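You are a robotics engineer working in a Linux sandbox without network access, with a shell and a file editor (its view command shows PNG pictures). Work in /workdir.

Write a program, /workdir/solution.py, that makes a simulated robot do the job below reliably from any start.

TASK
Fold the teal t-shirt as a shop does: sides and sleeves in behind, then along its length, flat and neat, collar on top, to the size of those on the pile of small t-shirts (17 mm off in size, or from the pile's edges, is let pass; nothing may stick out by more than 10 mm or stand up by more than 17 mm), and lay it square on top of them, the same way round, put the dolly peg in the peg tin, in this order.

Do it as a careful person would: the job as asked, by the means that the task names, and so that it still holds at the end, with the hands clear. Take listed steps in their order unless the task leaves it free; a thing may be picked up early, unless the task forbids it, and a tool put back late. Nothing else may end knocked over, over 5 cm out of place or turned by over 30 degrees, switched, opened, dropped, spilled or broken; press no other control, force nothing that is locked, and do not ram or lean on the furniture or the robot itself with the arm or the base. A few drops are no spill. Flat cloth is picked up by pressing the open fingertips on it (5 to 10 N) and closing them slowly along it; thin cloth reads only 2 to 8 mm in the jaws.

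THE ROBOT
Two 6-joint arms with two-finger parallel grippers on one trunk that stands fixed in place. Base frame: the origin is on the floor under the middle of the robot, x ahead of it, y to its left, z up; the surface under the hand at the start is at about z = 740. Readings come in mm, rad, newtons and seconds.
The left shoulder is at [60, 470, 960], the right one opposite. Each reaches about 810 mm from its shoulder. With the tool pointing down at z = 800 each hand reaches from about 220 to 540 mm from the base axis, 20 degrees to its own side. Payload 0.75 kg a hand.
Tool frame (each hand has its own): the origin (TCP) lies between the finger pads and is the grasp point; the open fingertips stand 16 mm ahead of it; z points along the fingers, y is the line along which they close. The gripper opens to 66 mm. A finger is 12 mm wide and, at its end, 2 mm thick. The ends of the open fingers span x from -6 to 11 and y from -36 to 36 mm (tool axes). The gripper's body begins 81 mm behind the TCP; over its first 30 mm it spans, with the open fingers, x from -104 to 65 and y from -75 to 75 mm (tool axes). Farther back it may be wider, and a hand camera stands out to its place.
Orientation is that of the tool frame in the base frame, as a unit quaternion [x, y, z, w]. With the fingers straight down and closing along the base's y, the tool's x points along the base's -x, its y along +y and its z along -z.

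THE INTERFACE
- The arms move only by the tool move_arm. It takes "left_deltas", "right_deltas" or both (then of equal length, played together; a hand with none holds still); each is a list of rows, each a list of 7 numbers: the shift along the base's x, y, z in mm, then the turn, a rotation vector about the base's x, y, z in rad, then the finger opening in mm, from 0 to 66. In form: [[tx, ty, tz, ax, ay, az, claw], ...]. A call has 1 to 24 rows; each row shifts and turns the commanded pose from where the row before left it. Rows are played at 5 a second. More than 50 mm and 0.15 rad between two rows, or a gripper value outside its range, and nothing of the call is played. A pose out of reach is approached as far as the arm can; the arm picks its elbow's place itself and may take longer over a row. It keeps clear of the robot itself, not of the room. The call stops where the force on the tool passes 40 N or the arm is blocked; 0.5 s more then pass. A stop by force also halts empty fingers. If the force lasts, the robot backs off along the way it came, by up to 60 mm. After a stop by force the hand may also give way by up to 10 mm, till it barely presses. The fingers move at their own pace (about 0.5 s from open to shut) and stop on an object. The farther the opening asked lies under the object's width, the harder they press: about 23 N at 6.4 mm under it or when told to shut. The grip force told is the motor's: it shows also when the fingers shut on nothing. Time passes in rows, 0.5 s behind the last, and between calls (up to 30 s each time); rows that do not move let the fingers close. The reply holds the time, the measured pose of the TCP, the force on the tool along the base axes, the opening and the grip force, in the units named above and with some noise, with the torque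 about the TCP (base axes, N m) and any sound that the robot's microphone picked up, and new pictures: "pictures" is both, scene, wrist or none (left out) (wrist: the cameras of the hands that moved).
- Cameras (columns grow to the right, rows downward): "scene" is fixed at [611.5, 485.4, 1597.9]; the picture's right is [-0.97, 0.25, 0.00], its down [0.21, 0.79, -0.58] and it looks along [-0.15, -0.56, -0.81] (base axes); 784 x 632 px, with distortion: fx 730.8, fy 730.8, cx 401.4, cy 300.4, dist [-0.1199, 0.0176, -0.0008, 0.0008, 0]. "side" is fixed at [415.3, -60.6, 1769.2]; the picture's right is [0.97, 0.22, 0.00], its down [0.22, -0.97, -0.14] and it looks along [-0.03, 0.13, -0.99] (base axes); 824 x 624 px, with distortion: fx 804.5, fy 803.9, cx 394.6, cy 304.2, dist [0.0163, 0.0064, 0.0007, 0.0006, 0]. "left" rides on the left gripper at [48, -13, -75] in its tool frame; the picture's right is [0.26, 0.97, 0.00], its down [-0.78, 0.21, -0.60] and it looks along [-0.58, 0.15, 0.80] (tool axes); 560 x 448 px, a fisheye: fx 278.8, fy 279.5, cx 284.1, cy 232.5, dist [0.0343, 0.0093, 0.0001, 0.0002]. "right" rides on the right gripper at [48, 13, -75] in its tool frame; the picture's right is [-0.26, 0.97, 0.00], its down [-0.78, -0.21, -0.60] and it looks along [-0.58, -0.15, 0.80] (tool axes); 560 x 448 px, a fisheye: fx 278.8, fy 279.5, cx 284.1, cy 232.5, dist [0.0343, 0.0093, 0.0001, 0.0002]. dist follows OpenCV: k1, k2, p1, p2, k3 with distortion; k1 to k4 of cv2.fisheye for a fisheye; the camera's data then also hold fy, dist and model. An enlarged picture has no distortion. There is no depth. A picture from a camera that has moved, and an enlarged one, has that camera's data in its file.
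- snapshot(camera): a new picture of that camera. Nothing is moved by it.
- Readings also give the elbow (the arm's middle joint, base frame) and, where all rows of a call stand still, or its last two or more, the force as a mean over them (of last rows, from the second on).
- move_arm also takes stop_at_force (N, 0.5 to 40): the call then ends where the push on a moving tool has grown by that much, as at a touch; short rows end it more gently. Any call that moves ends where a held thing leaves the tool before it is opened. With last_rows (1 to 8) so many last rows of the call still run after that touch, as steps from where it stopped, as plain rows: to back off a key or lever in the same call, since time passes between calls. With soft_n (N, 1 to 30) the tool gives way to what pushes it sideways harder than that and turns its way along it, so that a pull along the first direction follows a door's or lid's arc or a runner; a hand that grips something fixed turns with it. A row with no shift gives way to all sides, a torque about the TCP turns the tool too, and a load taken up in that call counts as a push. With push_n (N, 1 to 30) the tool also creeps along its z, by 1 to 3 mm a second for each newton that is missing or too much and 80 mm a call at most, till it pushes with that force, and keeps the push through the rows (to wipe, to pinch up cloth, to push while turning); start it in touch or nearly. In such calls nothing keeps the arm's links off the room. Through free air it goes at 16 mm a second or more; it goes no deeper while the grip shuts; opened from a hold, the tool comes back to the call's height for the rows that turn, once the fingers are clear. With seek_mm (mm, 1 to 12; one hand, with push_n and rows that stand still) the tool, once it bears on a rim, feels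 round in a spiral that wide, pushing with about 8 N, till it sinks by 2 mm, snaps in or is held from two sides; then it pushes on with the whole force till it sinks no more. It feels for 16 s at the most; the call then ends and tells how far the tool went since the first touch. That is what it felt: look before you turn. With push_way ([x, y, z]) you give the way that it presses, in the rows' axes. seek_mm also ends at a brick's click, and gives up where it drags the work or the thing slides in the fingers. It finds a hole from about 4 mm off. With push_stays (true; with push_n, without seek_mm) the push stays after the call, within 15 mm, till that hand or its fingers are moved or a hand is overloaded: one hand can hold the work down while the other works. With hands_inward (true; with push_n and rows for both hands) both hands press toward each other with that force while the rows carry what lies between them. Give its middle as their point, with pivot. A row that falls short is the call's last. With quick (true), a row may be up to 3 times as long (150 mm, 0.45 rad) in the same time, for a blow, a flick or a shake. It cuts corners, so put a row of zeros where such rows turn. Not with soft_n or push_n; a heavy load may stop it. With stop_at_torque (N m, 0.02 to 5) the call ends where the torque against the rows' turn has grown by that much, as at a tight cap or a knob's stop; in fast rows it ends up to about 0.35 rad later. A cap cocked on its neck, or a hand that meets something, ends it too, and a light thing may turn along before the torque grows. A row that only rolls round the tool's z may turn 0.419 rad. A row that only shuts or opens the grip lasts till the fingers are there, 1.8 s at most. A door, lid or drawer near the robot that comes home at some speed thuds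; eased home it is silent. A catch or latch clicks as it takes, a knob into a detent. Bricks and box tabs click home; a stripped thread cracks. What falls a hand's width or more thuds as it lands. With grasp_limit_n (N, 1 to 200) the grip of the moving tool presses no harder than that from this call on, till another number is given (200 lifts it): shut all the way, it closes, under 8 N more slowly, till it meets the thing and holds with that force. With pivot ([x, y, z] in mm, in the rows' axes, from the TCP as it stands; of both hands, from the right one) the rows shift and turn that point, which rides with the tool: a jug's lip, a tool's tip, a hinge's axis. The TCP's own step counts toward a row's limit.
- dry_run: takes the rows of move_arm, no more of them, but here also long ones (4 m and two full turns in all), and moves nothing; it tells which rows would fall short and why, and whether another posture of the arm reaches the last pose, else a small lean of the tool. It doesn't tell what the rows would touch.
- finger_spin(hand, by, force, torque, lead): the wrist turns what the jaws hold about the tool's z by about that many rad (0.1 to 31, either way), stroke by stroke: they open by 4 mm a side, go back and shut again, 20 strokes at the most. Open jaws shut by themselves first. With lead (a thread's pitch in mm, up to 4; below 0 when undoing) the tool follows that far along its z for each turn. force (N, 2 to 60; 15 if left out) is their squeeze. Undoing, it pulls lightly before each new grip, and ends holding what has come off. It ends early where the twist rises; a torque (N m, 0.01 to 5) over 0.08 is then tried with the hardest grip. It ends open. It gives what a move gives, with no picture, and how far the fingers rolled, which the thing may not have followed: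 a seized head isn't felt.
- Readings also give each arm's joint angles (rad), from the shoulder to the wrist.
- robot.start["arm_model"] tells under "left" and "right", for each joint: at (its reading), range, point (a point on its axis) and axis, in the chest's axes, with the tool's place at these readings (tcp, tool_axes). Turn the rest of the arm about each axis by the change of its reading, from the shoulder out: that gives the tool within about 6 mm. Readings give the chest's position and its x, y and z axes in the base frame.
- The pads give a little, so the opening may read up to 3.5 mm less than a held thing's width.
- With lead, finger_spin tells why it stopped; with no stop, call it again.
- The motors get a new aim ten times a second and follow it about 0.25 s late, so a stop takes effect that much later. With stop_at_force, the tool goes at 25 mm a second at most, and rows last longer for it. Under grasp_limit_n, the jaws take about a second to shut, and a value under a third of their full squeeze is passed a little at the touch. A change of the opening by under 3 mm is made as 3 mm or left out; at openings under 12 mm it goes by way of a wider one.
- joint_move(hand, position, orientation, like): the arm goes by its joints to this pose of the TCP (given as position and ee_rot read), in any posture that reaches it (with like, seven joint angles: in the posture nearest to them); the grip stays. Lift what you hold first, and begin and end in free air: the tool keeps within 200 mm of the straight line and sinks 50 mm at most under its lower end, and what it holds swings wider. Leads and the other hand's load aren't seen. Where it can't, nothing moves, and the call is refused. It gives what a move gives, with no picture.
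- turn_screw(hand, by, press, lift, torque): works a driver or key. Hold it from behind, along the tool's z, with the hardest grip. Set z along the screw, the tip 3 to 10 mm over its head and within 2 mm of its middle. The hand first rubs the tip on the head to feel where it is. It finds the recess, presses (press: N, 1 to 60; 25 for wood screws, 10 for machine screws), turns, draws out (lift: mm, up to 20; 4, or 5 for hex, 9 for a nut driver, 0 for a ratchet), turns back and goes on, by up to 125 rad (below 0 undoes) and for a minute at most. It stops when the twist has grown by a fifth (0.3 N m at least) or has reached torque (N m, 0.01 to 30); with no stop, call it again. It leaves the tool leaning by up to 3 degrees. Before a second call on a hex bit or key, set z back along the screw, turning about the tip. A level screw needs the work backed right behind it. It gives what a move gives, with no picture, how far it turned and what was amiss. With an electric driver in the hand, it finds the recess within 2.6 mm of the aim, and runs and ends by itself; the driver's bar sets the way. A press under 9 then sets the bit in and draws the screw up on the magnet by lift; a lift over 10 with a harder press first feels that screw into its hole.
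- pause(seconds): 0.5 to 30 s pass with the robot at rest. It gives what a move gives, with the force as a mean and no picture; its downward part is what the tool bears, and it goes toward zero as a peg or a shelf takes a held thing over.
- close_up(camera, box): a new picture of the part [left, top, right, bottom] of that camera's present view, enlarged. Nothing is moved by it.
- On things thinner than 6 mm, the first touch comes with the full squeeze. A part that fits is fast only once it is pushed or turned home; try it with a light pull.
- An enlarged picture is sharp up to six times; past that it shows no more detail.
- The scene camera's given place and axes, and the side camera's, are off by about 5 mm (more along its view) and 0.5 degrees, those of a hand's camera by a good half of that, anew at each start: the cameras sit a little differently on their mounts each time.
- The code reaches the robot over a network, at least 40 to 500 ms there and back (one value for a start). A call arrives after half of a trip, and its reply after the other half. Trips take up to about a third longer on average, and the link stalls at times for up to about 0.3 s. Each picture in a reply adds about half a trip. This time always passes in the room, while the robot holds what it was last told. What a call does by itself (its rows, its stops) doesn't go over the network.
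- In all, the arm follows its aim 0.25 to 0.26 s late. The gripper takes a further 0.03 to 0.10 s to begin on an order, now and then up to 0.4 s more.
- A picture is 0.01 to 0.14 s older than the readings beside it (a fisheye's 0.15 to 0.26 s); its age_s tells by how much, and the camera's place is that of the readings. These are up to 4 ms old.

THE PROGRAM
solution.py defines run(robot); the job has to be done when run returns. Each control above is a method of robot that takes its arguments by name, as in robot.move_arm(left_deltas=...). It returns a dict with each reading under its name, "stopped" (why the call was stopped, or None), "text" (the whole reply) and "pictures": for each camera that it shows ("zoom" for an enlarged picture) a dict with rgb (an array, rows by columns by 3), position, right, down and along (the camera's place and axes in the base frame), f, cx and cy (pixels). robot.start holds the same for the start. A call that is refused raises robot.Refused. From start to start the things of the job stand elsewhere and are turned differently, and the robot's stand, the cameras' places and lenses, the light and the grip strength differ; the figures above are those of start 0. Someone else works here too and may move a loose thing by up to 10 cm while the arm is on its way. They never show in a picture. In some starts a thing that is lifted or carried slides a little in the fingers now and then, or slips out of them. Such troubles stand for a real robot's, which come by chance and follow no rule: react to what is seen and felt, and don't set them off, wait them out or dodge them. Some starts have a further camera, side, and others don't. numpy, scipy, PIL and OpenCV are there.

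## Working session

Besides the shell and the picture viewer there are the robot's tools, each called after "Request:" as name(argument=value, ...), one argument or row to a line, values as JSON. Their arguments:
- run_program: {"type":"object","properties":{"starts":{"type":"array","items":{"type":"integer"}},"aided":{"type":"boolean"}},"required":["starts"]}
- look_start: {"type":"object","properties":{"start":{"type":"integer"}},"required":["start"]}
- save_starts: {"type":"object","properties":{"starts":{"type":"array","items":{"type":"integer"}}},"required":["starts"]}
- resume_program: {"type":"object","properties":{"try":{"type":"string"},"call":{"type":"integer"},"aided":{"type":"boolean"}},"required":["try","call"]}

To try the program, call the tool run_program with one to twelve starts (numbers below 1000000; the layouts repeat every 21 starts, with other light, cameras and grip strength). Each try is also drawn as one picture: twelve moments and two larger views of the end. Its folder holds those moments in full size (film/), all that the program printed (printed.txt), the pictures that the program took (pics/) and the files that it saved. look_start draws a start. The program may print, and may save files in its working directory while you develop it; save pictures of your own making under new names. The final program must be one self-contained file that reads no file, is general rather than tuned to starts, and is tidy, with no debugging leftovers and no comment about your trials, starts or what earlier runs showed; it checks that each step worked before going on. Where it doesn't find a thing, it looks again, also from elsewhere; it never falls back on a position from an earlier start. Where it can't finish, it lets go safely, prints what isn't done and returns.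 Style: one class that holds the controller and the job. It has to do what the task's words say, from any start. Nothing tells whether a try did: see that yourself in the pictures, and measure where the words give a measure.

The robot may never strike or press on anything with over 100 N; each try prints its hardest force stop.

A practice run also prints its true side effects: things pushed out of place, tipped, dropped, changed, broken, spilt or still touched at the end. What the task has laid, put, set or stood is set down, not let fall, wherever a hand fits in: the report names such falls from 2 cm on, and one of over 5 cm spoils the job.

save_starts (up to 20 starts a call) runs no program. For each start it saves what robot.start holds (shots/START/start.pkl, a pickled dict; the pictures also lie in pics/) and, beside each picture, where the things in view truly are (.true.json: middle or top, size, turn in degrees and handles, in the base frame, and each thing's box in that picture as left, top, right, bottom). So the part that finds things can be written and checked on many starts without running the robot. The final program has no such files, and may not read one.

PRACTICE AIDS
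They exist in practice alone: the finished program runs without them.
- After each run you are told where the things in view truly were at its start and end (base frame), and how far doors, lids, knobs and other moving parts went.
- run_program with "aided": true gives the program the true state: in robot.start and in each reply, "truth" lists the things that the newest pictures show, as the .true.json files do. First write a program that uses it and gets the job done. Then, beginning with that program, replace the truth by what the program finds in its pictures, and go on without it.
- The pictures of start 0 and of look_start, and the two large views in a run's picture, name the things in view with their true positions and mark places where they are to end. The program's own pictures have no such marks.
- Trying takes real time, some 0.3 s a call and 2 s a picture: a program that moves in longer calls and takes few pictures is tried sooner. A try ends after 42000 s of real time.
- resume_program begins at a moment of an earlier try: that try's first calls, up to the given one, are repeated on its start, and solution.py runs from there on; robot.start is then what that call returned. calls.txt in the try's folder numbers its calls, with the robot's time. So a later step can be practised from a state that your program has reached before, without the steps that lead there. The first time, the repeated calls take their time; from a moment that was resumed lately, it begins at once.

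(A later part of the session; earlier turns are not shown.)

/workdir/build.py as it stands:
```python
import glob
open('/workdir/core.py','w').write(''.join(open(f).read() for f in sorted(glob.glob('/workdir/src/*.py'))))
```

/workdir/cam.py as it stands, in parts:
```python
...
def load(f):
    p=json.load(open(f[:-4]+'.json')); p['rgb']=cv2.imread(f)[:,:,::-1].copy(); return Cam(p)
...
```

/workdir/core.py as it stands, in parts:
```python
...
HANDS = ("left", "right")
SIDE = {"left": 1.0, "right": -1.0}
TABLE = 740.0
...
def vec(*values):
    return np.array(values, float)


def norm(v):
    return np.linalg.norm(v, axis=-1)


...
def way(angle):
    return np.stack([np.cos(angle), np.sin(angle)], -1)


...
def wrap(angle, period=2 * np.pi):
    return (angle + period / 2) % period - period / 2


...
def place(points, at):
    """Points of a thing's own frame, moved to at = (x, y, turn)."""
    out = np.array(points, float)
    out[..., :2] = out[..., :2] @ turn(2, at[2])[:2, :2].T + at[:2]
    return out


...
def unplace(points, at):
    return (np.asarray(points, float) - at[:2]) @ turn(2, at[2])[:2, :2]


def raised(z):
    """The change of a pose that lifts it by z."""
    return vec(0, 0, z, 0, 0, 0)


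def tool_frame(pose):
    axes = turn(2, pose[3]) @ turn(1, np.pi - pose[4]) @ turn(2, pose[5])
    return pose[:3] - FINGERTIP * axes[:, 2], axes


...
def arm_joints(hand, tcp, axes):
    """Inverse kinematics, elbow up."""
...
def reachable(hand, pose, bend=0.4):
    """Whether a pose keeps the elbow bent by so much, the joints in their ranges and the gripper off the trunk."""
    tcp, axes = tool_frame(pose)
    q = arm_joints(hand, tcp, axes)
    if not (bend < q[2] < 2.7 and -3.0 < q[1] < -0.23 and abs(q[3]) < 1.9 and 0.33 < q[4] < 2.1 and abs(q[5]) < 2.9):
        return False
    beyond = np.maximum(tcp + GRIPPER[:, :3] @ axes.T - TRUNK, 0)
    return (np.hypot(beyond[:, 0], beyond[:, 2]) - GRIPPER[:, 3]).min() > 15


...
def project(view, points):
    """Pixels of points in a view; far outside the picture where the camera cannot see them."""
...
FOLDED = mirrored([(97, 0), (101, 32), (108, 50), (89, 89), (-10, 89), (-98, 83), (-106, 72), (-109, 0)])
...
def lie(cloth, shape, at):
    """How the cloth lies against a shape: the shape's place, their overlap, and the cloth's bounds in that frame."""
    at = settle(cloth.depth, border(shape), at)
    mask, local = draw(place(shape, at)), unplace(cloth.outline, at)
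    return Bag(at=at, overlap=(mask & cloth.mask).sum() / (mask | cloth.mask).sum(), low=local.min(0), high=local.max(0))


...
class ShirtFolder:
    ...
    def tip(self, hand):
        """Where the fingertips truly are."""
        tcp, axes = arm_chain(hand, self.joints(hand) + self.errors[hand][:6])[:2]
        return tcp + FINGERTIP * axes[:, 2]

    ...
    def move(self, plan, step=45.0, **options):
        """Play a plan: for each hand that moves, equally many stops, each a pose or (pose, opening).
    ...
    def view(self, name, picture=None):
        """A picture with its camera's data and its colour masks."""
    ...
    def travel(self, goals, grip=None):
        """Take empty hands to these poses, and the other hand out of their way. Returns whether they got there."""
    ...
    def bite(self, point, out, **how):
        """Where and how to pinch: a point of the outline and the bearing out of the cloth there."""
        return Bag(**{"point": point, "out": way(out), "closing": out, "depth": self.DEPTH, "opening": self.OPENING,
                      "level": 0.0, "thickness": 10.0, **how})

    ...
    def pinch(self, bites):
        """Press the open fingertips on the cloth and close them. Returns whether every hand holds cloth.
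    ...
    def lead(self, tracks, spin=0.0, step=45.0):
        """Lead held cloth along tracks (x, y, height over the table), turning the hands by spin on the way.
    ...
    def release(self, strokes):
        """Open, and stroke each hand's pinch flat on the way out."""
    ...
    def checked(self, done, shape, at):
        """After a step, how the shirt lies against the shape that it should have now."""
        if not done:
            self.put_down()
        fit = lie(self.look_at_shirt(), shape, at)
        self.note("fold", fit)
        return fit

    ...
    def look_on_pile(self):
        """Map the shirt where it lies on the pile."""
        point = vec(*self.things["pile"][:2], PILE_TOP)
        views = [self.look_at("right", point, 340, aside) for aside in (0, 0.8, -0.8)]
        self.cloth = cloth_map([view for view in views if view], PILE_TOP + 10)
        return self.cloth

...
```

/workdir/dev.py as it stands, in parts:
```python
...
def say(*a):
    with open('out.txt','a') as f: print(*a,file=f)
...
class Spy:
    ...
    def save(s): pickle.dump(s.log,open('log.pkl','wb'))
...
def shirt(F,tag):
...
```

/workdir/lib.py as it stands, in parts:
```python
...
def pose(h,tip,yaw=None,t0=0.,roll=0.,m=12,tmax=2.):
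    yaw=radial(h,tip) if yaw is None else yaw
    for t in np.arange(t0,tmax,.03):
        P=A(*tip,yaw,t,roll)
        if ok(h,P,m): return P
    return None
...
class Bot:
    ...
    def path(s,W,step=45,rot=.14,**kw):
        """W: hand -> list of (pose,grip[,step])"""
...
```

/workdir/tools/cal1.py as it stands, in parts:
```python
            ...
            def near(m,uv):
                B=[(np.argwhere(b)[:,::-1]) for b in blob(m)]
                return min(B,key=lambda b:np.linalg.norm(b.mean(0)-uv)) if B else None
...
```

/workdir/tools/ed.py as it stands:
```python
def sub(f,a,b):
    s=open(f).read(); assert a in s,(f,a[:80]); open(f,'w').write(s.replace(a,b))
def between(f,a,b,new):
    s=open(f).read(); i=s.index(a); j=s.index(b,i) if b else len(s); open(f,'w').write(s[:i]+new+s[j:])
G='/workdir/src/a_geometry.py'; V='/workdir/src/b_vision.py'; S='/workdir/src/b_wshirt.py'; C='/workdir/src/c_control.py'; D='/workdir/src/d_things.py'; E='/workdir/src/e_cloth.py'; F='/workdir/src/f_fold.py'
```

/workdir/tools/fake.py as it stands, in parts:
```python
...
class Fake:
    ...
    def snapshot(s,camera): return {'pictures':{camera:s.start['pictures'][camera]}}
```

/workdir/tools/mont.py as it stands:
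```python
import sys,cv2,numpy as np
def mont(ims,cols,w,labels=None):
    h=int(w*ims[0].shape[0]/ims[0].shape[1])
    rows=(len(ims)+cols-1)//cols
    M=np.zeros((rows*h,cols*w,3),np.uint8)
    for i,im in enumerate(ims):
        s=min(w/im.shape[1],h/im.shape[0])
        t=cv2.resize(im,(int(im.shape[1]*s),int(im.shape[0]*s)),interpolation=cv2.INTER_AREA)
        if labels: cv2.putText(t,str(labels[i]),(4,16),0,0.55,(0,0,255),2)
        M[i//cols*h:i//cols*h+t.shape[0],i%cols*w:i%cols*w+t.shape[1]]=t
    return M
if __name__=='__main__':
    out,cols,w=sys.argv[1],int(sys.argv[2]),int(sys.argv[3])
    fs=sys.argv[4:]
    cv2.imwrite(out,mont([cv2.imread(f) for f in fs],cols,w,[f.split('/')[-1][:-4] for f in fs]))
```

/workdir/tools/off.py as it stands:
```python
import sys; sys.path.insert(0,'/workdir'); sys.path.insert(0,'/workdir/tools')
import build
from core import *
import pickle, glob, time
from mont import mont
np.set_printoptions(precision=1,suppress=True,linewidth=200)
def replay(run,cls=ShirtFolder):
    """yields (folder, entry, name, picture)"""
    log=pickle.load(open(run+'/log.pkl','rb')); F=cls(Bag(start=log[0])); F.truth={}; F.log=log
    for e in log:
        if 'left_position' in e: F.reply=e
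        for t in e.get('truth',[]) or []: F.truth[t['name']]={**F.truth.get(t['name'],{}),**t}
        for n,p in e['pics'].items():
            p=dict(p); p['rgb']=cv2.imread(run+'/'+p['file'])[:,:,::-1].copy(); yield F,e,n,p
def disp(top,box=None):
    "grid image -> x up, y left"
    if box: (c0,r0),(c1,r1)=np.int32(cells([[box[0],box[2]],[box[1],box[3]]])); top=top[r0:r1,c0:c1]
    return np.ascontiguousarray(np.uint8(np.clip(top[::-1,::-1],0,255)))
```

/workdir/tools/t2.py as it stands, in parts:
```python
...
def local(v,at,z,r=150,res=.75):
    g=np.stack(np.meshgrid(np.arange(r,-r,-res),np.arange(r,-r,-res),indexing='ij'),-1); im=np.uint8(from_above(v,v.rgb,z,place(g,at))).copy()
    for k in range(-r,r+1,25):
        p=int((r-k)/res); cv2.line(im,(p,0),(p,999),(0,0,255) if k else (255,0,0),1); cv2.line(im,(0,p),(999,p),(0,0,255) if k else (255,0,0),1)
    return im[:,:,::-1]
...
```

View /workdir/a.png

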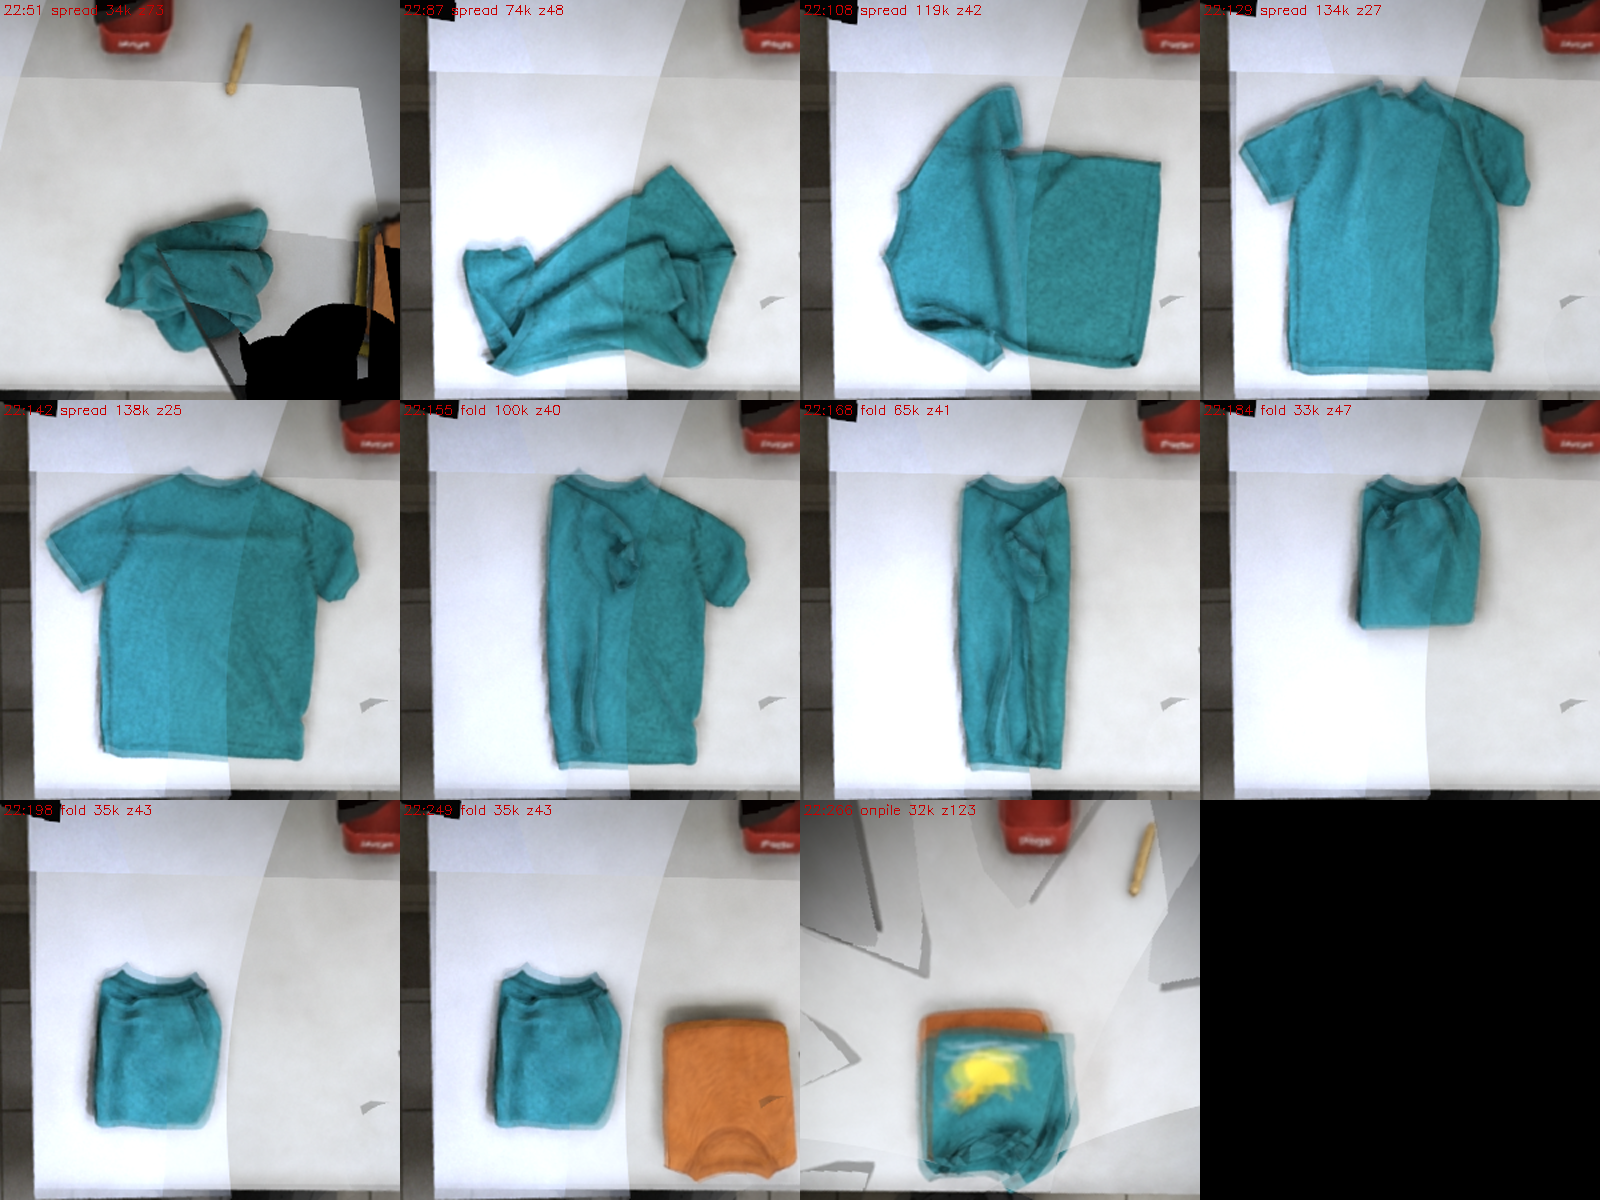

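```bash
cd /workdir && python - <<'E'
import sys; sys.path.insert(0,'tools')
from off import *
log=pickle.load(open('runs/015_start22/log.pkl','rb'))
print(log[249].keys()); print(log[249]['call']); print(log[249]['text'][:600])
E
sed -n 105,192p runs/015_start22/out.txt | cut -c1-170 | grep -v "travel/move\|PUSH\|push/"
```

```text
dict_keys(['stopped', 'text', 'taken', 'truth', 'call', 'n', 'dt', 'pics', 'errors', 'arms'])
('snapshot', {'camera': 'side'})
taken
#143 pinch/travel t=270.6 real=3 l:[604. 207. 790.] t0.2 e=[-1.  1. -2.] Fz=2 g=36.0 r:[306. 134. 785.] t0.5 e=[-1. -2. -3.] Fz=3 g=36.0
#146 fold_over/pinch t=272.6 real=9 l:[615. 212. 751.] t0.2 e=[ 3. -0.  7.] Fz=6 g=36.0 r:[305. 138. 745.] t0.5 e=[1. 2. 6.] Fz=8 g=36.0
#147 fold_over/pinch t=273.4 real=14 l:[615. 212. 750.] t0.2 e=[ 4. -0. 12.] Fz=12 g=36.0
#148 fold_over/pinch t=274.5 real=18 l:[615. 210. 750.] t0.2 e=[ 4. -2. 12.] Fz=12 g=2.8 r:[305. 139. 745.] t0.5 e=[1. 3. 6.] Fz=7 g=3.5
#149 fold_over/lead t=279.4 real=77 l:[582. -39. 765.] t0.8 e=[-0. -0.  3.] Fz=4 g=2.4 r:[298.  27. 760.] t0.5 e=[ 1. -0.  2.] Fz=-5 g=3.5
#150 fold_over/release t=285.8 real=72 l:[581. -38. 815.] t0.8 e=[-0. -0.  3.] Fz=-5 g=25.5 r:[299.  11. 807.] t0.5 e=[ 4. -1. -0.] Fz=-6 g=26.6
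#151 look_from/travel t=290.3 real=10 l:[ 459.  216. 1163.] t0.4 e=[-1.  1.  3.] Fz=-6 g=65.5 r:[ 461. -214. 1160.] t0.4 e=[ 1.  1. -0.] Fz=-10 g=66.1
==  fold n=155 area=100408 hid=0.00 duck=0 [[262.0, -133.0, 742.0], [287.0, 9.0, 769.0], [580.0, -39.0, 780.0], [572.0, -197.0, 741.0]] [684.0, -13.0, 742.0] 0.68 780.0
FIT fold [265.   -8.7] -1 0.909 [  -0.5 -208.4] [427.7  89.2]
#156 pinch/travel t=296.3 real=3 l:[ 277. -134.  793.] t0.4 e=[-2.  0.  1.] Fz=3 g=35.7 r:[ 591. -201.  787.] t0.2 e=[ 0. -2. -2.] Fz=3 g=36.0
#159 fold_over/pinch t=298.2 real=9 l:[ 282. -142.  753.] t0.4 e=[ 0. -4.  9.] Fz=8 g=35.7 r:[ 589. -205.  742.] t0.2 e=[-0. -1.  1.] Fz=5 g=36.0
#160 fold_over/pinch t=299.0 real=14 r:[ 589. -205.  742.] t0.2 e=[-0. -1.  7.] Fz=10 g=36.0
#161 fold_over/pinch t=300.0 real=23 l:[ 284. -143.  753.] t0.4 e=[ 2. -5.  9.] Fz=5 g=2.4 r:[ 590. -204.  742.] t0.2 e=[ 1. -0.  7.] Fz=10 g=3.1
#162 fold_over/lead t=303.3 real=60 l:[291. -74. 760.] t0.5 e=[ 2. -0.  0.] Fz=2 g=2.4 r:[589. -26. 762.] t0.7 e=[-2. -2. -2.] Fz=3 g=3.1
#163 fold_over/release t=305.3 real=32 l:[291. -47. 813.] t0.5 e=[0. 1. 3.] Fz=-6 g=25.5 r:[589.  -8. 816.] t0.7 e=[-1.  0.  2.] Fz=-4 g=26.2
#164 look_from/travel t=309.8 real=10 l:[ 461.  215. 1160.] t0.4 e=[ 1. -0.  0.] Fz=-10 g=65.5 r:[ 461. -215. 1163.] t0.4 e=[ 1. -0.  3.] Fz=-6 g=66.1
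==  fold n=168 area=64856 hid=0.00 duck=0 [[262.0, -55.0, 750.0], [282.0, 8.0, 763.0], [589.0, -88.0, 758.0], [576.0, -35.0, 753.0]] [681.0, -26.0, 742.0] 0.45 781.0
FIT fold [260. -18.] -1 0.838 [ -2.6 -81.5] [427.2  79.9]
#169 pinch/travel t=316.3 real=3 l:[ 461.  215. 1160.] t0.6 e=[184. 186. 360.] Fz=-11 g=65.5 r:[ 367. -149. 1022.] t0.2 e=[ 99. -72. 228.] Fz=5 g=36.0
#170 pinch/travel t=321.5 real=3 l:[ 461.  215. 1160.] t0.6 e=[184. 186. 360.] Fz=-11 g=65.5 r:[271. -81. 875.] t0.2 e=[ 2. -4. 81.] Fz=4 g=36.0
#171 pinch/travel t=326.5 real=3 l:[ 365.  117. 1005.] t0.6 e=[ 87.  88. 205.] Fz=5 g=35.7 r:[267. -78. 867.] t0.2 e=[-2. -1. 74.] Fz=3 g=36.0
#172 pinch/travel t=331.3 real=3 l:[277.  31. 801.] t0.6 e=[-1.  2.  1.] Fz=3 g=35.7 r:[266. -76. 793.] t0.2 e=[-2.  1. -0.] Fz=4 g=36.0
#175 fold_over/pinch t=333.5 real=16 l:[272.  24. 756.] t0.6 e=[ 2. -4. 12.] Fz=17 g=43.0 r:[267. -75. 743.] t0.2 e=[-1.  2.  6.] Fz=12 g=43.8
#176 fold_over/pinch t=334.7 real=27 l:[274.  21. 757.] t0.6 e=[ 5. -8. 13.] Fz=14 g=3.8 r:[268. -74. 744.] t0.2 e=[-1.  3.  6.] Fz=10 g=3.5
#177 fold_over/lead t=339.6 real=96 l:[480.  13. 906.] t0.9 e=[-152.   -0.  134.] Fz=1 g=3.8 r:[466. -88. 868.] t0.9 e=[-185.  -14.  102.] Fz=3 g=3.1
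#178 fold_over/lead t=344.0 real=85 l:[633.  12. 772.] t0.9 e=[ 1. -2.  0.] Fz=7 g=3.8 r:[647. -74. 763.] t0.9 e=[-3.  0. -3.] Fz=2 g=3.1
#179 fold_over/release t=350.4 real=105 l:[632.  11. 822.] t0.9 e=[-0. -3.  0.] Fz=-7 g=25.5 r:[657. -74. 816.] t0.9 e=[-0.  1.  0.] Fz=-6 g=26.2
#180 look_from/travel t=355.1 real=13 l:[ 460.  216. 1161.] t0.4 e=[0. 1. 1.] Fz=-7 g=65.8 r:[ 459. -215. 1162.] t0.4 e=[-1. -0.  2.] Fz=-6 g=66.1
==  fold n=184 area=33392 hid=0.00 duck=0 [[677.0, -83.0, 770.0], [625.0, -34.0, 764.0], [586.0, -88.0, 752.0], [572.0, -35.0, 753.0]] [679.0, -27.0, 742.0] 0.25 787.0
FIT fold [581.7 -27.3] -4 0.901 [-104.7  -87.1] [103.9  86.1]
#185 pinch/travel t=359.9 real=2 l:[481. 124. 999.] t0.8 e=[-19.  74. 195.] Fz=4 g=35.7 r:[ 479. -149. 1000.] t-0.1 e=[-15. -55. 203.] Fz=-6 g=36.0
#186 pinch/travel t=362.9 real=2 l:[498.  50. 803.] t0.8 e=[-2. -0. -1.] Fz=4 g=35.7 r:[494. -96. 796.] t-0.1 e=[-1. -1. -1.] Fz=3 g=36.0
#189 slide/pinch t=365.0 real=19 l:[508.  48. 762.] t0.8 e=[ 6. -6. 18.] Fz=16 g=41.3 r:[ 485. -111.  744.] t-0.1 e=[1. 0. 7.] Fz=12 g=41.6
#190 slide/pinch t=366.0 real=28 l:[507.  44. 762.] t0.8 e=[  6. -10.  18.] Fz=13 g=3.5 r:[ 487. -110.  744.] t-0.1 e=[2. 1. 6.] Fz=11 g=3.5
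#191 slide/lead t=368.8 real=64 l:[365. 140. 766.] t0.9 e=[ 2. -2.  6.] Fz=-5 g=3.5 r:[351.  -0. 754.] t-0.1 e=[0. 1. 1.] Fz=-2 g=3.1
#192 slide/release t=370.4 real=25 l:[363. 141. 812.] t0.9 e=[-0. -1.  2.] Fz=-6 g=26.2 r:[327.   1. 805.] t-0.1 e=[2. 2. 2.] Fz=-4 g=26.2
#193 look_from/travel t=373.7 real=3 l:[ 411.  179. 1015.] t0.4 e=[ -49.  -36. -145.] Fz=-6 g=66.1 r:[ 394. -109. 1016.] t0.4 e=[ -66.  106. -144.] Fz=4 g=66.1
#194 look_from/travel t=376.7 real=2 l:[ 459.  214. 1158.] t0.4 e=[-1. -1. -2.] Fz=-9 g=66.1 r:[ 459. -215. 1165.] t0.4 e=[-1. -0.  5.] Fz=-10 g=66.1
==  fold n=198 area=35460 hid=0.00 duck=0 [[524.0, -6.0, 775.0], [486.0, 60.0, 762.0], [443.0, 6.0, 751.0], [433.0, 59.0, 753.0]] [541.0, 62.0, 742.0] 0.26 783.0
FIT fold [437.8  66.7] -6 0.929 [-110.   -94.6] [108.1  88.4]
#199 look_from/travel t=383.1 real=3 l:[ 299.  469. 1080.] t0.0 e=[-1. -1. -0.] Fz=4 g=66.1 r:[ 338. -666. 1132.] t0.1 e=[ 2. -1. -1.] Fz=-8 g=66.1
#201 look_from/travel t=385.4 real=1 r:[ 335. -684. 1132.] t0.1 e=[1. 1. 0.] Fz=-7 g=66.1
PILE [ 368.4 -686.5] -5 [([374.0, -682.0], -5), ([385.0, -688.0], -4), ([379.0, -684.0], -6)]
#208 look_from/travel t=404.4 real=2 r:[ 385. -532. 1001.] t0.1 e=[  68.  -32. -131.] Fz=2 g=66.1
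#209 look_from/travel t=408.0 real=2 r:[ 317. -498. 1133.] t0.1 e=[-0.  1.  1.] Fz=-6 g=66.1
#211 look_from/travel t=410.0 real=1 r:[ 303. -554. 1133.] t0.1 e=[1. 2. 1.] Fz=-7 g=66.1
#213 look_from/travel t=413.3 real=2 r:[ 312. -519. 1132.] t0.1 e=[ 0.  0. -0.] Fz=-8 g=66.1
#215 look_from/travel t=415.5 real=1 r:[ 299. -533. 1164.] t0.1 e=[-1.  1.  2.] Fz=-7 g=66.1
PILE [ 335.  -544.3] 66 [([337.0, -539.0], 66), ([341.0, -533.0], 67), ([337.0, -540.0], 63)]
#222 look_from/travel t=433.7 real=3 r:[ 316. -325. 1133.] t0.1 e=[-1.  1.  1.] Fz=-6 g=66.1
#224 look_from/travel t=435.8 real=1 r:[ 304. -399. 1131.] t0.1 e=[ 0. -1. -1.] Fz=5 g=66.1
#226 look_from/travel t=439.0 real=2 r:[ 291. -362. 1131.] t0.1 e=[ 1.  1. -1.] Fz=-8 g=66.1
PILE [ 323.5 -370.3] 157 [([323.0, -368.0], 157), ([319.0, -365.0], 156), ([325.0, -370.0], 153)]
#232 look_from/travel t=451.0 real=2 r:[ 363. -202. 1129.] t0.1 e=[ 1.  1. -3.] Fz=-8 g=66.1
#234 look_from/travel t=453.3 real=1 r:[ 359. -225. 1131.] t0.1 e=[-0. -1. -1.] Fz=4 g=66.1
#236 look_from/travel t=456.5 real=2 r:[ 333. -198. 1131.] t0.1 e=[ 1.  0. -1.] Fz=-8 g=66.1
#238 look_from/travel t=458.7 real=1 r:[ 337. -219. 1163.] t0.1 e=[-1. -1.  1.] Fz=-8 g=66.1
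#240 look_from/travel t=460.9 real=1 r:[ 358. -228. 1161.] t0.1 e=[ 2.  0. -1.] Fz=-9 g=66.1
#242 look_from/travel t=464.2 real=2 r:[ 330. -198. 1161.] t0.1 e=[ 1.  1. -1.] Fz=-10 g=66.1
PILE [ 364.8 -192.9] -178 [([364.0, -191.0], -178), ([353.0, -194.0], -178), ([361.0, -194.0], 179)]
#245 look_from/travel t=469.1 real=3 l:[ 461.  215. 1159.] t0.4 e=[ 1. -0. -1.] Fz=-10 g=66.1 r:[ 461. -215. 1159.] t0.4 e=[ 1.  0. -1.] Fz=-7 g=66.1
==  fold n=249 area=35388 hid=0.00 duck=0 [[524.0, -6.0, 775.0], [486.0, 60.0, 762.0], [443.0, 6.0, 751.0], [433.0, 59.0, 753.0]] [541.0, 62.0, 742.0] 0.26 783.0
FIT fold [437.8  67. ] -6 0.929 [-109.8  -94.9] [107.1  88. ]
#250 pinch/travel t=475.0 real=3 l:[527. 127. 808.] t0.1 e=[-1.  1. -2.] Fz=4 g=36.0 r:[511.   7. 801.] t0.7 e=[-2. -2. -3.] Fz=2 g=36.0
#253 put_on_pile/pinch t=477.1 real=13 l:[534. 122. 755.] t0.1 e=[ 2. -2. 11.] Fz=14 g=45.8 r:[514.  10. 752.] t0.7 e=[ 3.  6. 14.] Fz=11 g=45.8
#254 put_on_pile/pinch t=478.5 real=20 l:[533. 120. 752.] t0.1 e=[ 2. -4.  8.] Fz=10 g=3.5 r:[515.  11. 750.] t0.7 e=[ 4.  7. 13.] Fz=9 g=5.2
#255 put_on_pile/lead t=482.1 real=44 l:[ 413.  126. 1040.] t0.2 e=[ 0.  0. -2.] Fz=-6 g=3.5 r:[ 395.   34. 1036.] t0.8 e=[-1.  1. -0.] Fz=-5 g=4.9
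#256 put_on_pile/lead t=484.6 real=23 l:[ 477. -129. 1040.] t1.2 e=[-1.  0. -3.] Fz=-1 g=3.5 r:[ 487. -223. 1033.] t0.7 e=[-1.  0. -3.] Fz=-2 g=4.9
#258 put_on_pile/lead t=489.2 real=51 l:[ 283. -137.  832.] t0.8 e=[3. 0. 6.] Fz=-4 g=3.5 r:[ 291. -231.  820.] t0.3 e=[0. 1. 0.] Fz=5 g=4.9
#260 put_on_pile/release t=495.7 real=70 l:[ 280. -137.  879.] t0.8 e=[-0. -0.  3.] Fz=-5 g=26.2 r:[ 290. -231.  870.] t0.3 e=[-1.  0.  0.] Fz=-6 g=25.9
#261 look_from/travel t=499.7 real=12 l:[ 299.  469. 1079.] t0.0 e=[-1. -1. -1.] Fz=-7 g=66.1 r:[ 341. -214. 1140.] t0.1 e=[ 1.  1. -0.] Fz=-8 g=65.8
#263 look_from/travel t=502.4 real=1 r:[ 364. -227. 1140.] t0.1 e=[ 1. -0.  0.] Fz=-9 g=65.8
#265 look_from/travel t=506.2 real=2 r:[ 332. -190. 1140.] t0.1 e=[ 1.  1. -0.] Fz=-9 g=65.8
==  onpile n=266 area=31864 hid=0.00 duck=1178 [[249.0, -228.0, 831.0], [308.0, -202.0, 809.0], [330.0, -258.0, 820.0], [352.0, -216.0, 825.0]] [299.0, -186.0, 830.0] 0.2
```

```bash
cd /workdir && cat > /tmp/k.py <<'E'
import sys; sys.path.insert(0,'/workdir/tools')
from off import *
st=pickle.load(open('/workdir/shots/0/start.pkl','rb'))
print([j['range'] for j in st['arm_model']['left']['joints']] if 'joints' in st['arm_model']['left'] else st['arm_model']['left'])
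def show(h,p):
    q=arm_joints(h,*tool_frame(p)); print(h[0],np.round(p,2).tolist(),np.round(q,2).tolist(),reachable(h,p))
for h in HANDS:
    s=SIDE[h]; print('hem fold')
    for sh,(x,z,t) in zip(np.linspace(0,1,5),((285,768,1.0),(340,870,1.35),(470,910,1.45),(610,870,1.3),(665,770,1.0))):
        show(h,vec(x,s*60,z,-s*(np.pi/2+.65*np.cos(np.pi*sh)),t,s*(1.5*np.pi-np.pi*sh)))
    print('flip')
    for sh,(x,y,z,t) in zip((0,.25,.5,.5,.75,1),((590,80,768,1.0),(540,80,880,1.35),(450,80,1020,1.5),(495,-165,1020,1.5),(390,-165,910,1.4),(305,-165,815,1.2))):
        show(h,vec(x,y+s*60,z,-s*(np.pi/2-.4*np.cos(np.pi*sh)),t,s*(np.pi/2+np.pi*sh)))
E
python /tmp/k.py
```

```text
{'at': [0.93148, 0.42638, 0.0, 1.27741, 0.00209, 1.45176, 0.92852], 'range': [[-3.05433, 3.05433], [-1.81514, 1.22173], [0.0, 0.0], [0.03491, 3.10669], [-3.05433, 3.05433], [-1.8326, 2.19911], [-3.05433, 3.05433]], 'point': [[60.0, 470.0, -48.1], [60.0, 470.0, 0.0], [60.0, 470.0, 0.0], [166.4, 326.9, 248.5], [284.7, 167.9, 222.0], [343.8, 88.3, 208.7], [342.8, 89.4, 104.0]], 'axis': [[0.0, 0.0, -1.0], [0.8025, 0.5967, 0.0], [0.0, 0.0, 0.0], [0.8025, 0.5967, 0.0], [-0.5914, 0.7954, 0.1326], [0.8023, 0.5969, -0.0021], [0.01, -0.0099, 0.9999]], 'slides': [False, False, False, False, False, False, False], 'tcp': [341.9, 90.3, 9.0], 'tool_axes': [[-1.0, 0.0017, 0.0093], [0.0018, 0.9999, 0.0099], [-0.0092, 0.0099, -0.9999]]}
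hem fold
l [285.0, 60.0, 768.0, -2.22, 1.0, 4.71] [-0.67, -0.59, 1.55, -1.23, 1.1, 0.87] True
l [340.0, 60.0, 870.0, -2.03, 1.35, 3.93] [-0.54, -0.66, 1.53, -1.48, 1.35, 0.07] True
l [470.0, 60.0, 910.0, -1.57, 1.45, 3.14] [-0.45, -0.66, 1.44, -1.81, 1.17, -0.77] True
l [610.0, 60.0, 870.0, -1.11, 1.3, 2.36] [-0.45, -0.5, 1.14, -1.96, 0.69, -1.67] False
l [665.0, 60.0, 770.0, -0.92, 1.0, 1.57] [-0.49, -0.23, 0.72, -1.26, 0.38, 3.05] False
flip
l [590.0, 140.0, 768.0, -1.17, 1.0, 1.57] [-0.34, -0.46, 1.24, -1.6, 0.67, -2.58] True
l [540.0, 140.0, 880.0, -1.29, 1.35, 2.36] [-0.29, -0.67, 1.51, -1.87, 1.02, -1.5] True
l [450.0, 140.0, 1020.0, -1.57, 1.5, 3.14] [-0.29, -0.99, 1.64, -1.69, 1.3, -0.92] True
l [495.0, -105.0, 1020.0, -1.57, 1.5, 3.14] [-0.69, -0.48, 0.7, -1.66, 0.88, -1.34] True
l [390.0, -105.0, 910.0, -1.85, 1.4, 3.93] [-0.76, -0.45, 0.96, -1.65, 1.07, -0.3] True
l [305.0, -105.0, 815.0, -1.97, 1.2, 4.71] [-0.88, -0.43, 1.14, -1.57, 0.97, 0.61] True
hem fold
r [285.0, -60.0, 768.0, 2.22, 1.0, -4.71] [0.67, -0.59, 1.55, 1.23, 1.1, -0.87] True
r [340.0, -60.0, 870.0, 2.03, 1.35, -3.93] [0.54, -0.66, 1.53, 1.48, 1.35, -0.07] True
r [470.0, -60.0, 910.0, 1.57, 1.45, -3.14] [0.45, -0.66, 1.44, 1.81, 1.17, 0.77] True
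r [610.0, -60.0, 870.0, 1.11, 1.3, -2.36] [0.45, -0.5, 1.14, 1.96, 0.69, 1.67] False
r [665.0, -60.0, 770.0, 0.92, 1.0, -1.57] [0.49, -0.23, 0.72, 1.26, 0.38, -3.05] False
flip
r [590.0, 20.0, 768.0, 1.17, 1.0, -1.57] [0.61, -0.23, 0.73, 1.28, 0.48, 3.14] False
r [540.0, 20.0, 880.0, 1.29, 1.35, -2.36] [0.6, -0.5, 1.13, 1.98, 0.74, 1.64] False
r [450.0, 20.0, 1020.0, 1.57, 1.5, -3.14] [0.61, -0.8, 1.3, 1.83, 1.0, 1.02] True
r [495.0, -225.0, 1020.0, 1.57, 1.5, -3.14] [0.07, -0.91, 1.5, 1.55, 1.47, 0.98] True
r [390.0, -225.0, 910.0, 1.85, 1.4, -3.93] [0.1, -0.82, 1.74, 1.33, 1.54, -0.14] True
r [305.0, -225.0, 815.0, 1.97, 1.2, -4.71] [0.18, -0.77, 1.97, 1.23, 1.3, -1.19] True
```

```bash
cd /workdir && python - <<'E'
import sys; sys.path.insert(0,'tools')
from ed import *
sub(G,"abs(q[3]) < 1.9 and 0.33 < q[4] < 2.1 and abs(q[5]) < 2.9","abs(q[3]) < 2.4 and 0.33 < q[4] < 2.1 and abs(q[5]) < 2.9")
E
python build.py
cat > exp.py <<'E'
"""helpers for resumed experiments"""
from dev import *
RUN=int((re.search(r"runs/(\d+)",os.getcwd()) or [0,0])[1])
class X(ShirtFolder):
    DEPTH=14; OPENING=36; GATHER=.28; STROKE=25; LOW=8; PARTING=26; LAY_STEP=45; TAUT=2; ARCH=.8; SPAN=208; TRIES=8
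    EXTRA=0; SHORT=14; PUSH_STEP=25; BITE=18; BEYOND=10; ON_PILE=16; LAST_STROKE=0
    def peek(s): s.robot.snapshot(camera='scene')
    def note(s,tag,fit):
        if tag=='pile': say('PILE',fit[:2],round(np.degrees(wrap(fit[2]))),slabs(s)); return
        shirt(s,tag); say('FIT',tag,fit.at[:2],round(np.degrees(fit.at[2])),f'{fit.overlap:.3f}',fit.low,fit.high)
def slabs(F): return [(t['centre'][:2],round(wrap(t['yaw']+90,360))) for n in('orange','grey','yellow') for t in [F.spy.truth.get(f'folded {n} t-shirt')] if t]
def relaunch(robot,cls,job,run,n,bench=268):
    log=pickle.load(open('/workdir/runs/'+run+'/log.pkl','rb')); e=next(x for x in log if x['n']==n)
    spy=Spy(robot); spy.n=n; last=next(x for x in log[::-1] if x['n']<=n and 'left_position' in x)
    first=pickle.load(open(f"/workdir/shots/0/start.pkl",'rb'))
    cams=[c for c in ('scene','side') if any(c in x['pics'] for x in log)]
    spy.start={**first,**last,'left_joint angles':first['left_joint angles'],'right_joint angles':first['right_joint angles'],'pictures':dict.fromkeys(cams)}
    spy.log=[x for x in log if x['n']<=n]
    F=cls(spy); spy.F=F; F.spy=spy; F.errors=e['errors']; F.arms={h:Bag(**vars(a)) for h,a in e['arms'].items()}
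    F.bench=vec(bench,0,0); F.room=pickle.load(open('/workdir/layouts.pkl','rb'))[int(run.split('start')[1])%21].room
    try: job(F)
    except Exception: say(traceback.format_exc()); print(traceback.format_exc()[-300:])
    finally: spy.save()
def zoom(F,tag,point,size=170,cam='scene'):
    if not hasattr(F,'fixed'): F.fixed={}
    if cam not in F.fixed: F.fixed[cam]=F.view(cam)
    v=F.fixed[cam]; u=project(v,vec(*point)); r=size*v.focal[0]/norm(vec(*point)-v.position)
    box=[max(0,u[0]-r),max(0,u[1]-r),min(v.rgb.shape[1],u[0]+r),min(v.rgb.shape[0],u[1]+r)]
    p=F.spy.r.close_up(camera=cam,box=[int(b) for b in box])['pictures']['zoom']['rgb']; F.spy.n+=1; cv2.imwrite(f'z{F.spy.n:03d}_{tag}.jpg',p[:,:,::-1])
def eye(F,tag,hand):
    p=F.spy.r.snapshot(camera=hand)['pictures'][hand]['rgb']; F.spy.n+=1; cv2.imwrite(f'z{F.spy.n:03d}_{tag}.jpg',p[:,:,::-1])
def mid(F,dz=0): return (F.tip('left')+F.tip('right'))/2+vec(0,0,dz)
E
cat > tools/zs.py <<'E'
from off import *
out,cols,w=sys.argv[1],int(sys.argv[2]),int(sys.argv[3]); ims=[];lab=[]
for r in sys.argv[4:]:
    fs=sorted(glob.glob(r+'/z*.jpg')) if not r.endswith('.jpg') else [r]
    for f in fs:
        im=cv2.imread(f); s=min(im.shape[:2]); im=cv2.getRectSubPix(im,(s,s),(im.shape[1]/2,im.shape[0]/2))
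        ims.append(cv2.resize(im,(w,w),interpolation=cv2.INTER_AREA)); lab.append(f[5:8]+f.split('/')[-1][1:-4])
cv2.imwrite(out,mont(ims,cols,w,lab))
E
cat > solution.py <<'E'
import sys; sys.path.insert(0,'/workdir')
from exp import *
def foldend(F,fit,pile):
    bites={h:F.bite(place(vec(fit.low[0]+2,SIDE[h]*62),fit.at),fit.at[2]+np.pi,depth=15,opening=44,thickness=22) for h in HANDS}
    F.pinch(bites); zoom(F,'pinched',mid(F))
    held={h:unplace(b.held,fit.at) for h,b in bites.items()}; drop=fit.high[0]-np.mean([p[0] for p in held.values()]); rest=62
    F.lead({h:[place(vec(x+f,y,z),fit.at) for f,z in((0,35),(.6*drop,.8*drop),(.6*drop,drop+rest+40))] for h,(x,y) in held.items()},step=35)
    zoom(F,'hang',mid(F,-100))
    tracks={h:[place(vec(x+f,-y,rest+z),pile) for f,z in((drop+10,drop+40),(drop+10,drop-5),(30,36),(0,14))] for h,(x,y) in held.items()}
    F.lead({h:t[:1] for h,t in tracks.items()},0,35); zoom(F,'over',mid(F,-100))
    F.lead({h:t[1:] for h,t in tracks.items()},step=22); zoom(F,'laid',vec(*pile[:2],810))
    F.release({h:vec(0,0) for h in HANDS})
def clamp_pose(h,point,inward,skew,tilt,roll,opening):
    "lower fingertip at point"
    heading=inward+skew; up=vec(*(np.cos(tilt)*way(heading)),np.sin(tilt))
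    return vec(*(point+up*opening/2),heading,tilt,roll)
def clamp(F,fit,pile):
    x=fit.high[0]-52; O=58; under=22; local=unplace(F.cloth.outline,fit.at); near=local[abs(local[:,0]-x)<10]
    edge={'left':near[:,1].max(),'right':near[:,1].min()}; say('edge',edge)
    def P(h,inn,z,o): s=SIDE[h]; return clamp_pose(h,place(vec(x,edge[h]-s*inn,F.arms[h].floor+z),fit.at),fit.at[2]-s*np.pi/2,s*.3,1.0,s*1.62,o)
    say([(h,reachable(h,P(h,i,0,O))) for h in HANDS for i in(-25,22)])
    F.travel({h:P(h,-25,25,O) for h in HANDS},O)
    F.move({h:[P(h,-25,-3,O)] for h in HANDS},step=15); zoom(F,'down',mid(F)); eye(F,'downR','right')
    F.move({h:[P(h,under,-4,O)] for h in HANDS},step=8); zoom(F,'under',mid(F)); eye(F,'underR','right')
    F.move({h:[(P(h,under,-2,o+4),o) for o in(44,30,16,0)] for h in HANDS},step=15); F.move({h:[None] for h in HANDS}); zoom(F,'shut',mid(F)); eye(F,'shutR','right')
    y={h:edge[h]-SIDE[h]*under for h in HANDS}; drop=x-fit.low[0]; rest=62; m=(edge['left']+edge['right'])/2
    def A(h,f,z,skew,t,r): s=SIDE[h]; return vec(*place(vec(x+f,y[h],TABLE+z),fit.at),fit.at[2]-s*(np.pi/2-skew),t,s*r)
    def B(h,f,z,skew,t,r): s=SIDE[h]; return vec(*place(vec(x+f,m-y[h],TABLE+rest+z),pile),wrap(pile[2]-np.pi)-s*(np.pi/2-skew),t,s*r)
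    F.move({h:[A(h,0,45,.25,1.25,1.75),A(h,-.3*drop,.7*drop,.15,1.45,2.5),A(h,-.6*drop,drop+rest+35,0,1.5,np.pi)] for h in HANDS},step=30); zoom(F,'hang',mid(F,-100))
    F.move({h:[B(h,-drop-10,drop+35,0,1.5,np.pi)] for h in HANDS},step=35); zoom(F,'over',mid(F,-100))
    F.move({h:[B(h,-drop-10,drop-5,0,1.5,np.pi),B(h,-.45*drop,.55*drop,-.1,1.45,3.8),B(h,-15,32,-.2,1.35,4.5),B(h,0,14,-.25,1.3,4.71)] for h in HANDS},step=22); zoom(F,'laid',vec(*pile[:2],810))
    out={h:F.arms[h].pose+vec(*(-45*way(F.arms[h].pose[3])),6,0,0,0) for h in HANDS}
    F.move({h:[(None,22),out[h],out[h]+raised(80)] for h in HANDS},step=12)
def job(F):
    pile=F.things['pile']=vec(364.8,-192.9,np.radians(-178))
    fit=F.checked(True,FOLDED,vec(438,67,-.1))
    (foldend,clamp)[RUN%2](F,fit,pile)
    F.note('onpile',lie(F.look_on_pile(),FOLDED,pile)); zoom(F,'end',vec(*pile[:2],810))
def run(robot): relaunch(robot,X,job,'015_start22',249)
E
python -c "import solution"
```

```text
(no output)
```

Request:
resume_program(
  try="015_start22",
  call=249,
  aided=true,
)

```text
start 22: the program ran to its end; ended at 474 s after 7 calls; force stops 0; side effects: child pile was pushed out of place; picture: runs/016_start22/film.png
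truly, at the start (base frame, mm): teal t-shirt middle [397.0, -360.0, 766.0], its own corners (two of the hem, then the upper outer ends) [[414.0, -366.0, 741.0], [379.0, -309.0, 741.0], [357.0, -274.0, 745.0], [464.0, -432.0, 741.0]], the middle of its top edge [394.0, -245.0, 741.0], 24% lying open; dolly peg middle [321.0, -199.0, 747.0], turned -173.0 degrees; peg tin top [542.0, -46.0, 744.0], turned -109.0 degrees; peg tin middle [542.0, -46.0, 765.0], turned -109.0 degrees; folded orange t-shirt middle [374.0, -682.0, 792.0], turned -95.0 degrees; folded grey t-shirt middle [385.0, -688.0, 771.0], turned -94.0 degrees; folded yellow t-shirt middle [379.0, -684.0, 750.0], turned -96.0 degrees
truly, at the end (base frame, mm): teal t-shirt middle [425.0, 67.0, 753.0], its own corners (two of the hem, then the upper outer ends) [[524.0, -6.0, 775.0], [486.0, 60.0, 762.0], [443.0, 6.0, 751.0], [433.0, 59.0, 753.0]], the middle of its top edge [541.0, 62.0, 742.0], 26% lying open; dolly peg middle [718.0, -417.0, 747.0], turned -104.0 degrees; peg tin top [802.0, -258.0, 744.0], turned -90.0 degrees; folded orange t-shirt middle [364.0, -191.0, 792.0], turned 92.0 degrees; folded grey t-shirt middle [353.0, -194.0, 771.0], turned 92.0 degrees; folded yellow t-shirt middle [361.0, -194.0, 750.0], turned 89.0 degrees
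~~~~~~~~~~~~~~~~~~~~~^^^^^^^^^^^^
  File "solution.py", line 6, in foldend
    held={h:unplace(b.held,fit.at) for h,b in bites.items()}; drop=fit.high[0]-np.mean([p[0] for p in held.values()]); rest=62
                    ^^^^^^
AttributeError: 'types.SimpleNamespace' object has no attribute 'held'
```

Request:
resume_program(
  try="015_start22",
  call=249,
  aided=true,
)

```text
start 22: the program ran to its end; ended at 532 s after 43 calls; force stops 0; side effects: child pile was pushed out of place; picture: runs/017_start22/film.png
truly, at the start (base frame, mm): teal t-shirt middle [397.0, -360.0, 766.0], its own corners (two of the hem, then the upper outer ends) [[414.0, -366.0, 741.0], [379.0, -309.0, 741.0], [357.0, -274.0, 745.0], [464.0, -432.0, 741.0]], the middle of its top edge [394.0, -245.0, 741.0], 24% lying open; dolly peg middle [321.0, -199.0, 747.0], turned -173.0 degrees; peg tin top [542.0, -46.0, 744.0], turned -109.0 degrees; peg tin middle [542.0, -46.0, 765.0], turned -109.0 degrees; folded orange t-shirt middle [374.0, -682.0, 792.0], turned -95.0 degrees; folded grey t-shirt middle [385.0, -688.0, 771.0], turned -94.0 degrees; folded yellow t-shirt middle [379.0, -684.0, 750.0], turned -96.0 degrees
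truly, at the end (base frame, mm): teal t-shirt middle [425.0, 67.0, 753.0], its own corners (two of the hem, then the upper outer ends) [[524.0, -6.0, 775.0], [486.0, 60.0, 762.0], [443.0, 6.0, 751.0], [433.0, 59.0, 753.0]], the middle of its top edge [541.0, 62.0, 742.0], 26% lying open; dolly peg middle [718.0, -417.0, 747.0], turned -104.0 degrees; peg tin top [802.0, -258.0, 744.0], turned -90.0 degrees; folded orange t-shirt middle [364.0, -191.0, 792.0], turned 92.0 degrees; folded grey t-shirt middle [353.0, -194.0, 771.0], turned 92.0 degrees; folded yellow t-shirt middle [361.0, -194.0, 750.0], turned 89.0 degrees
```

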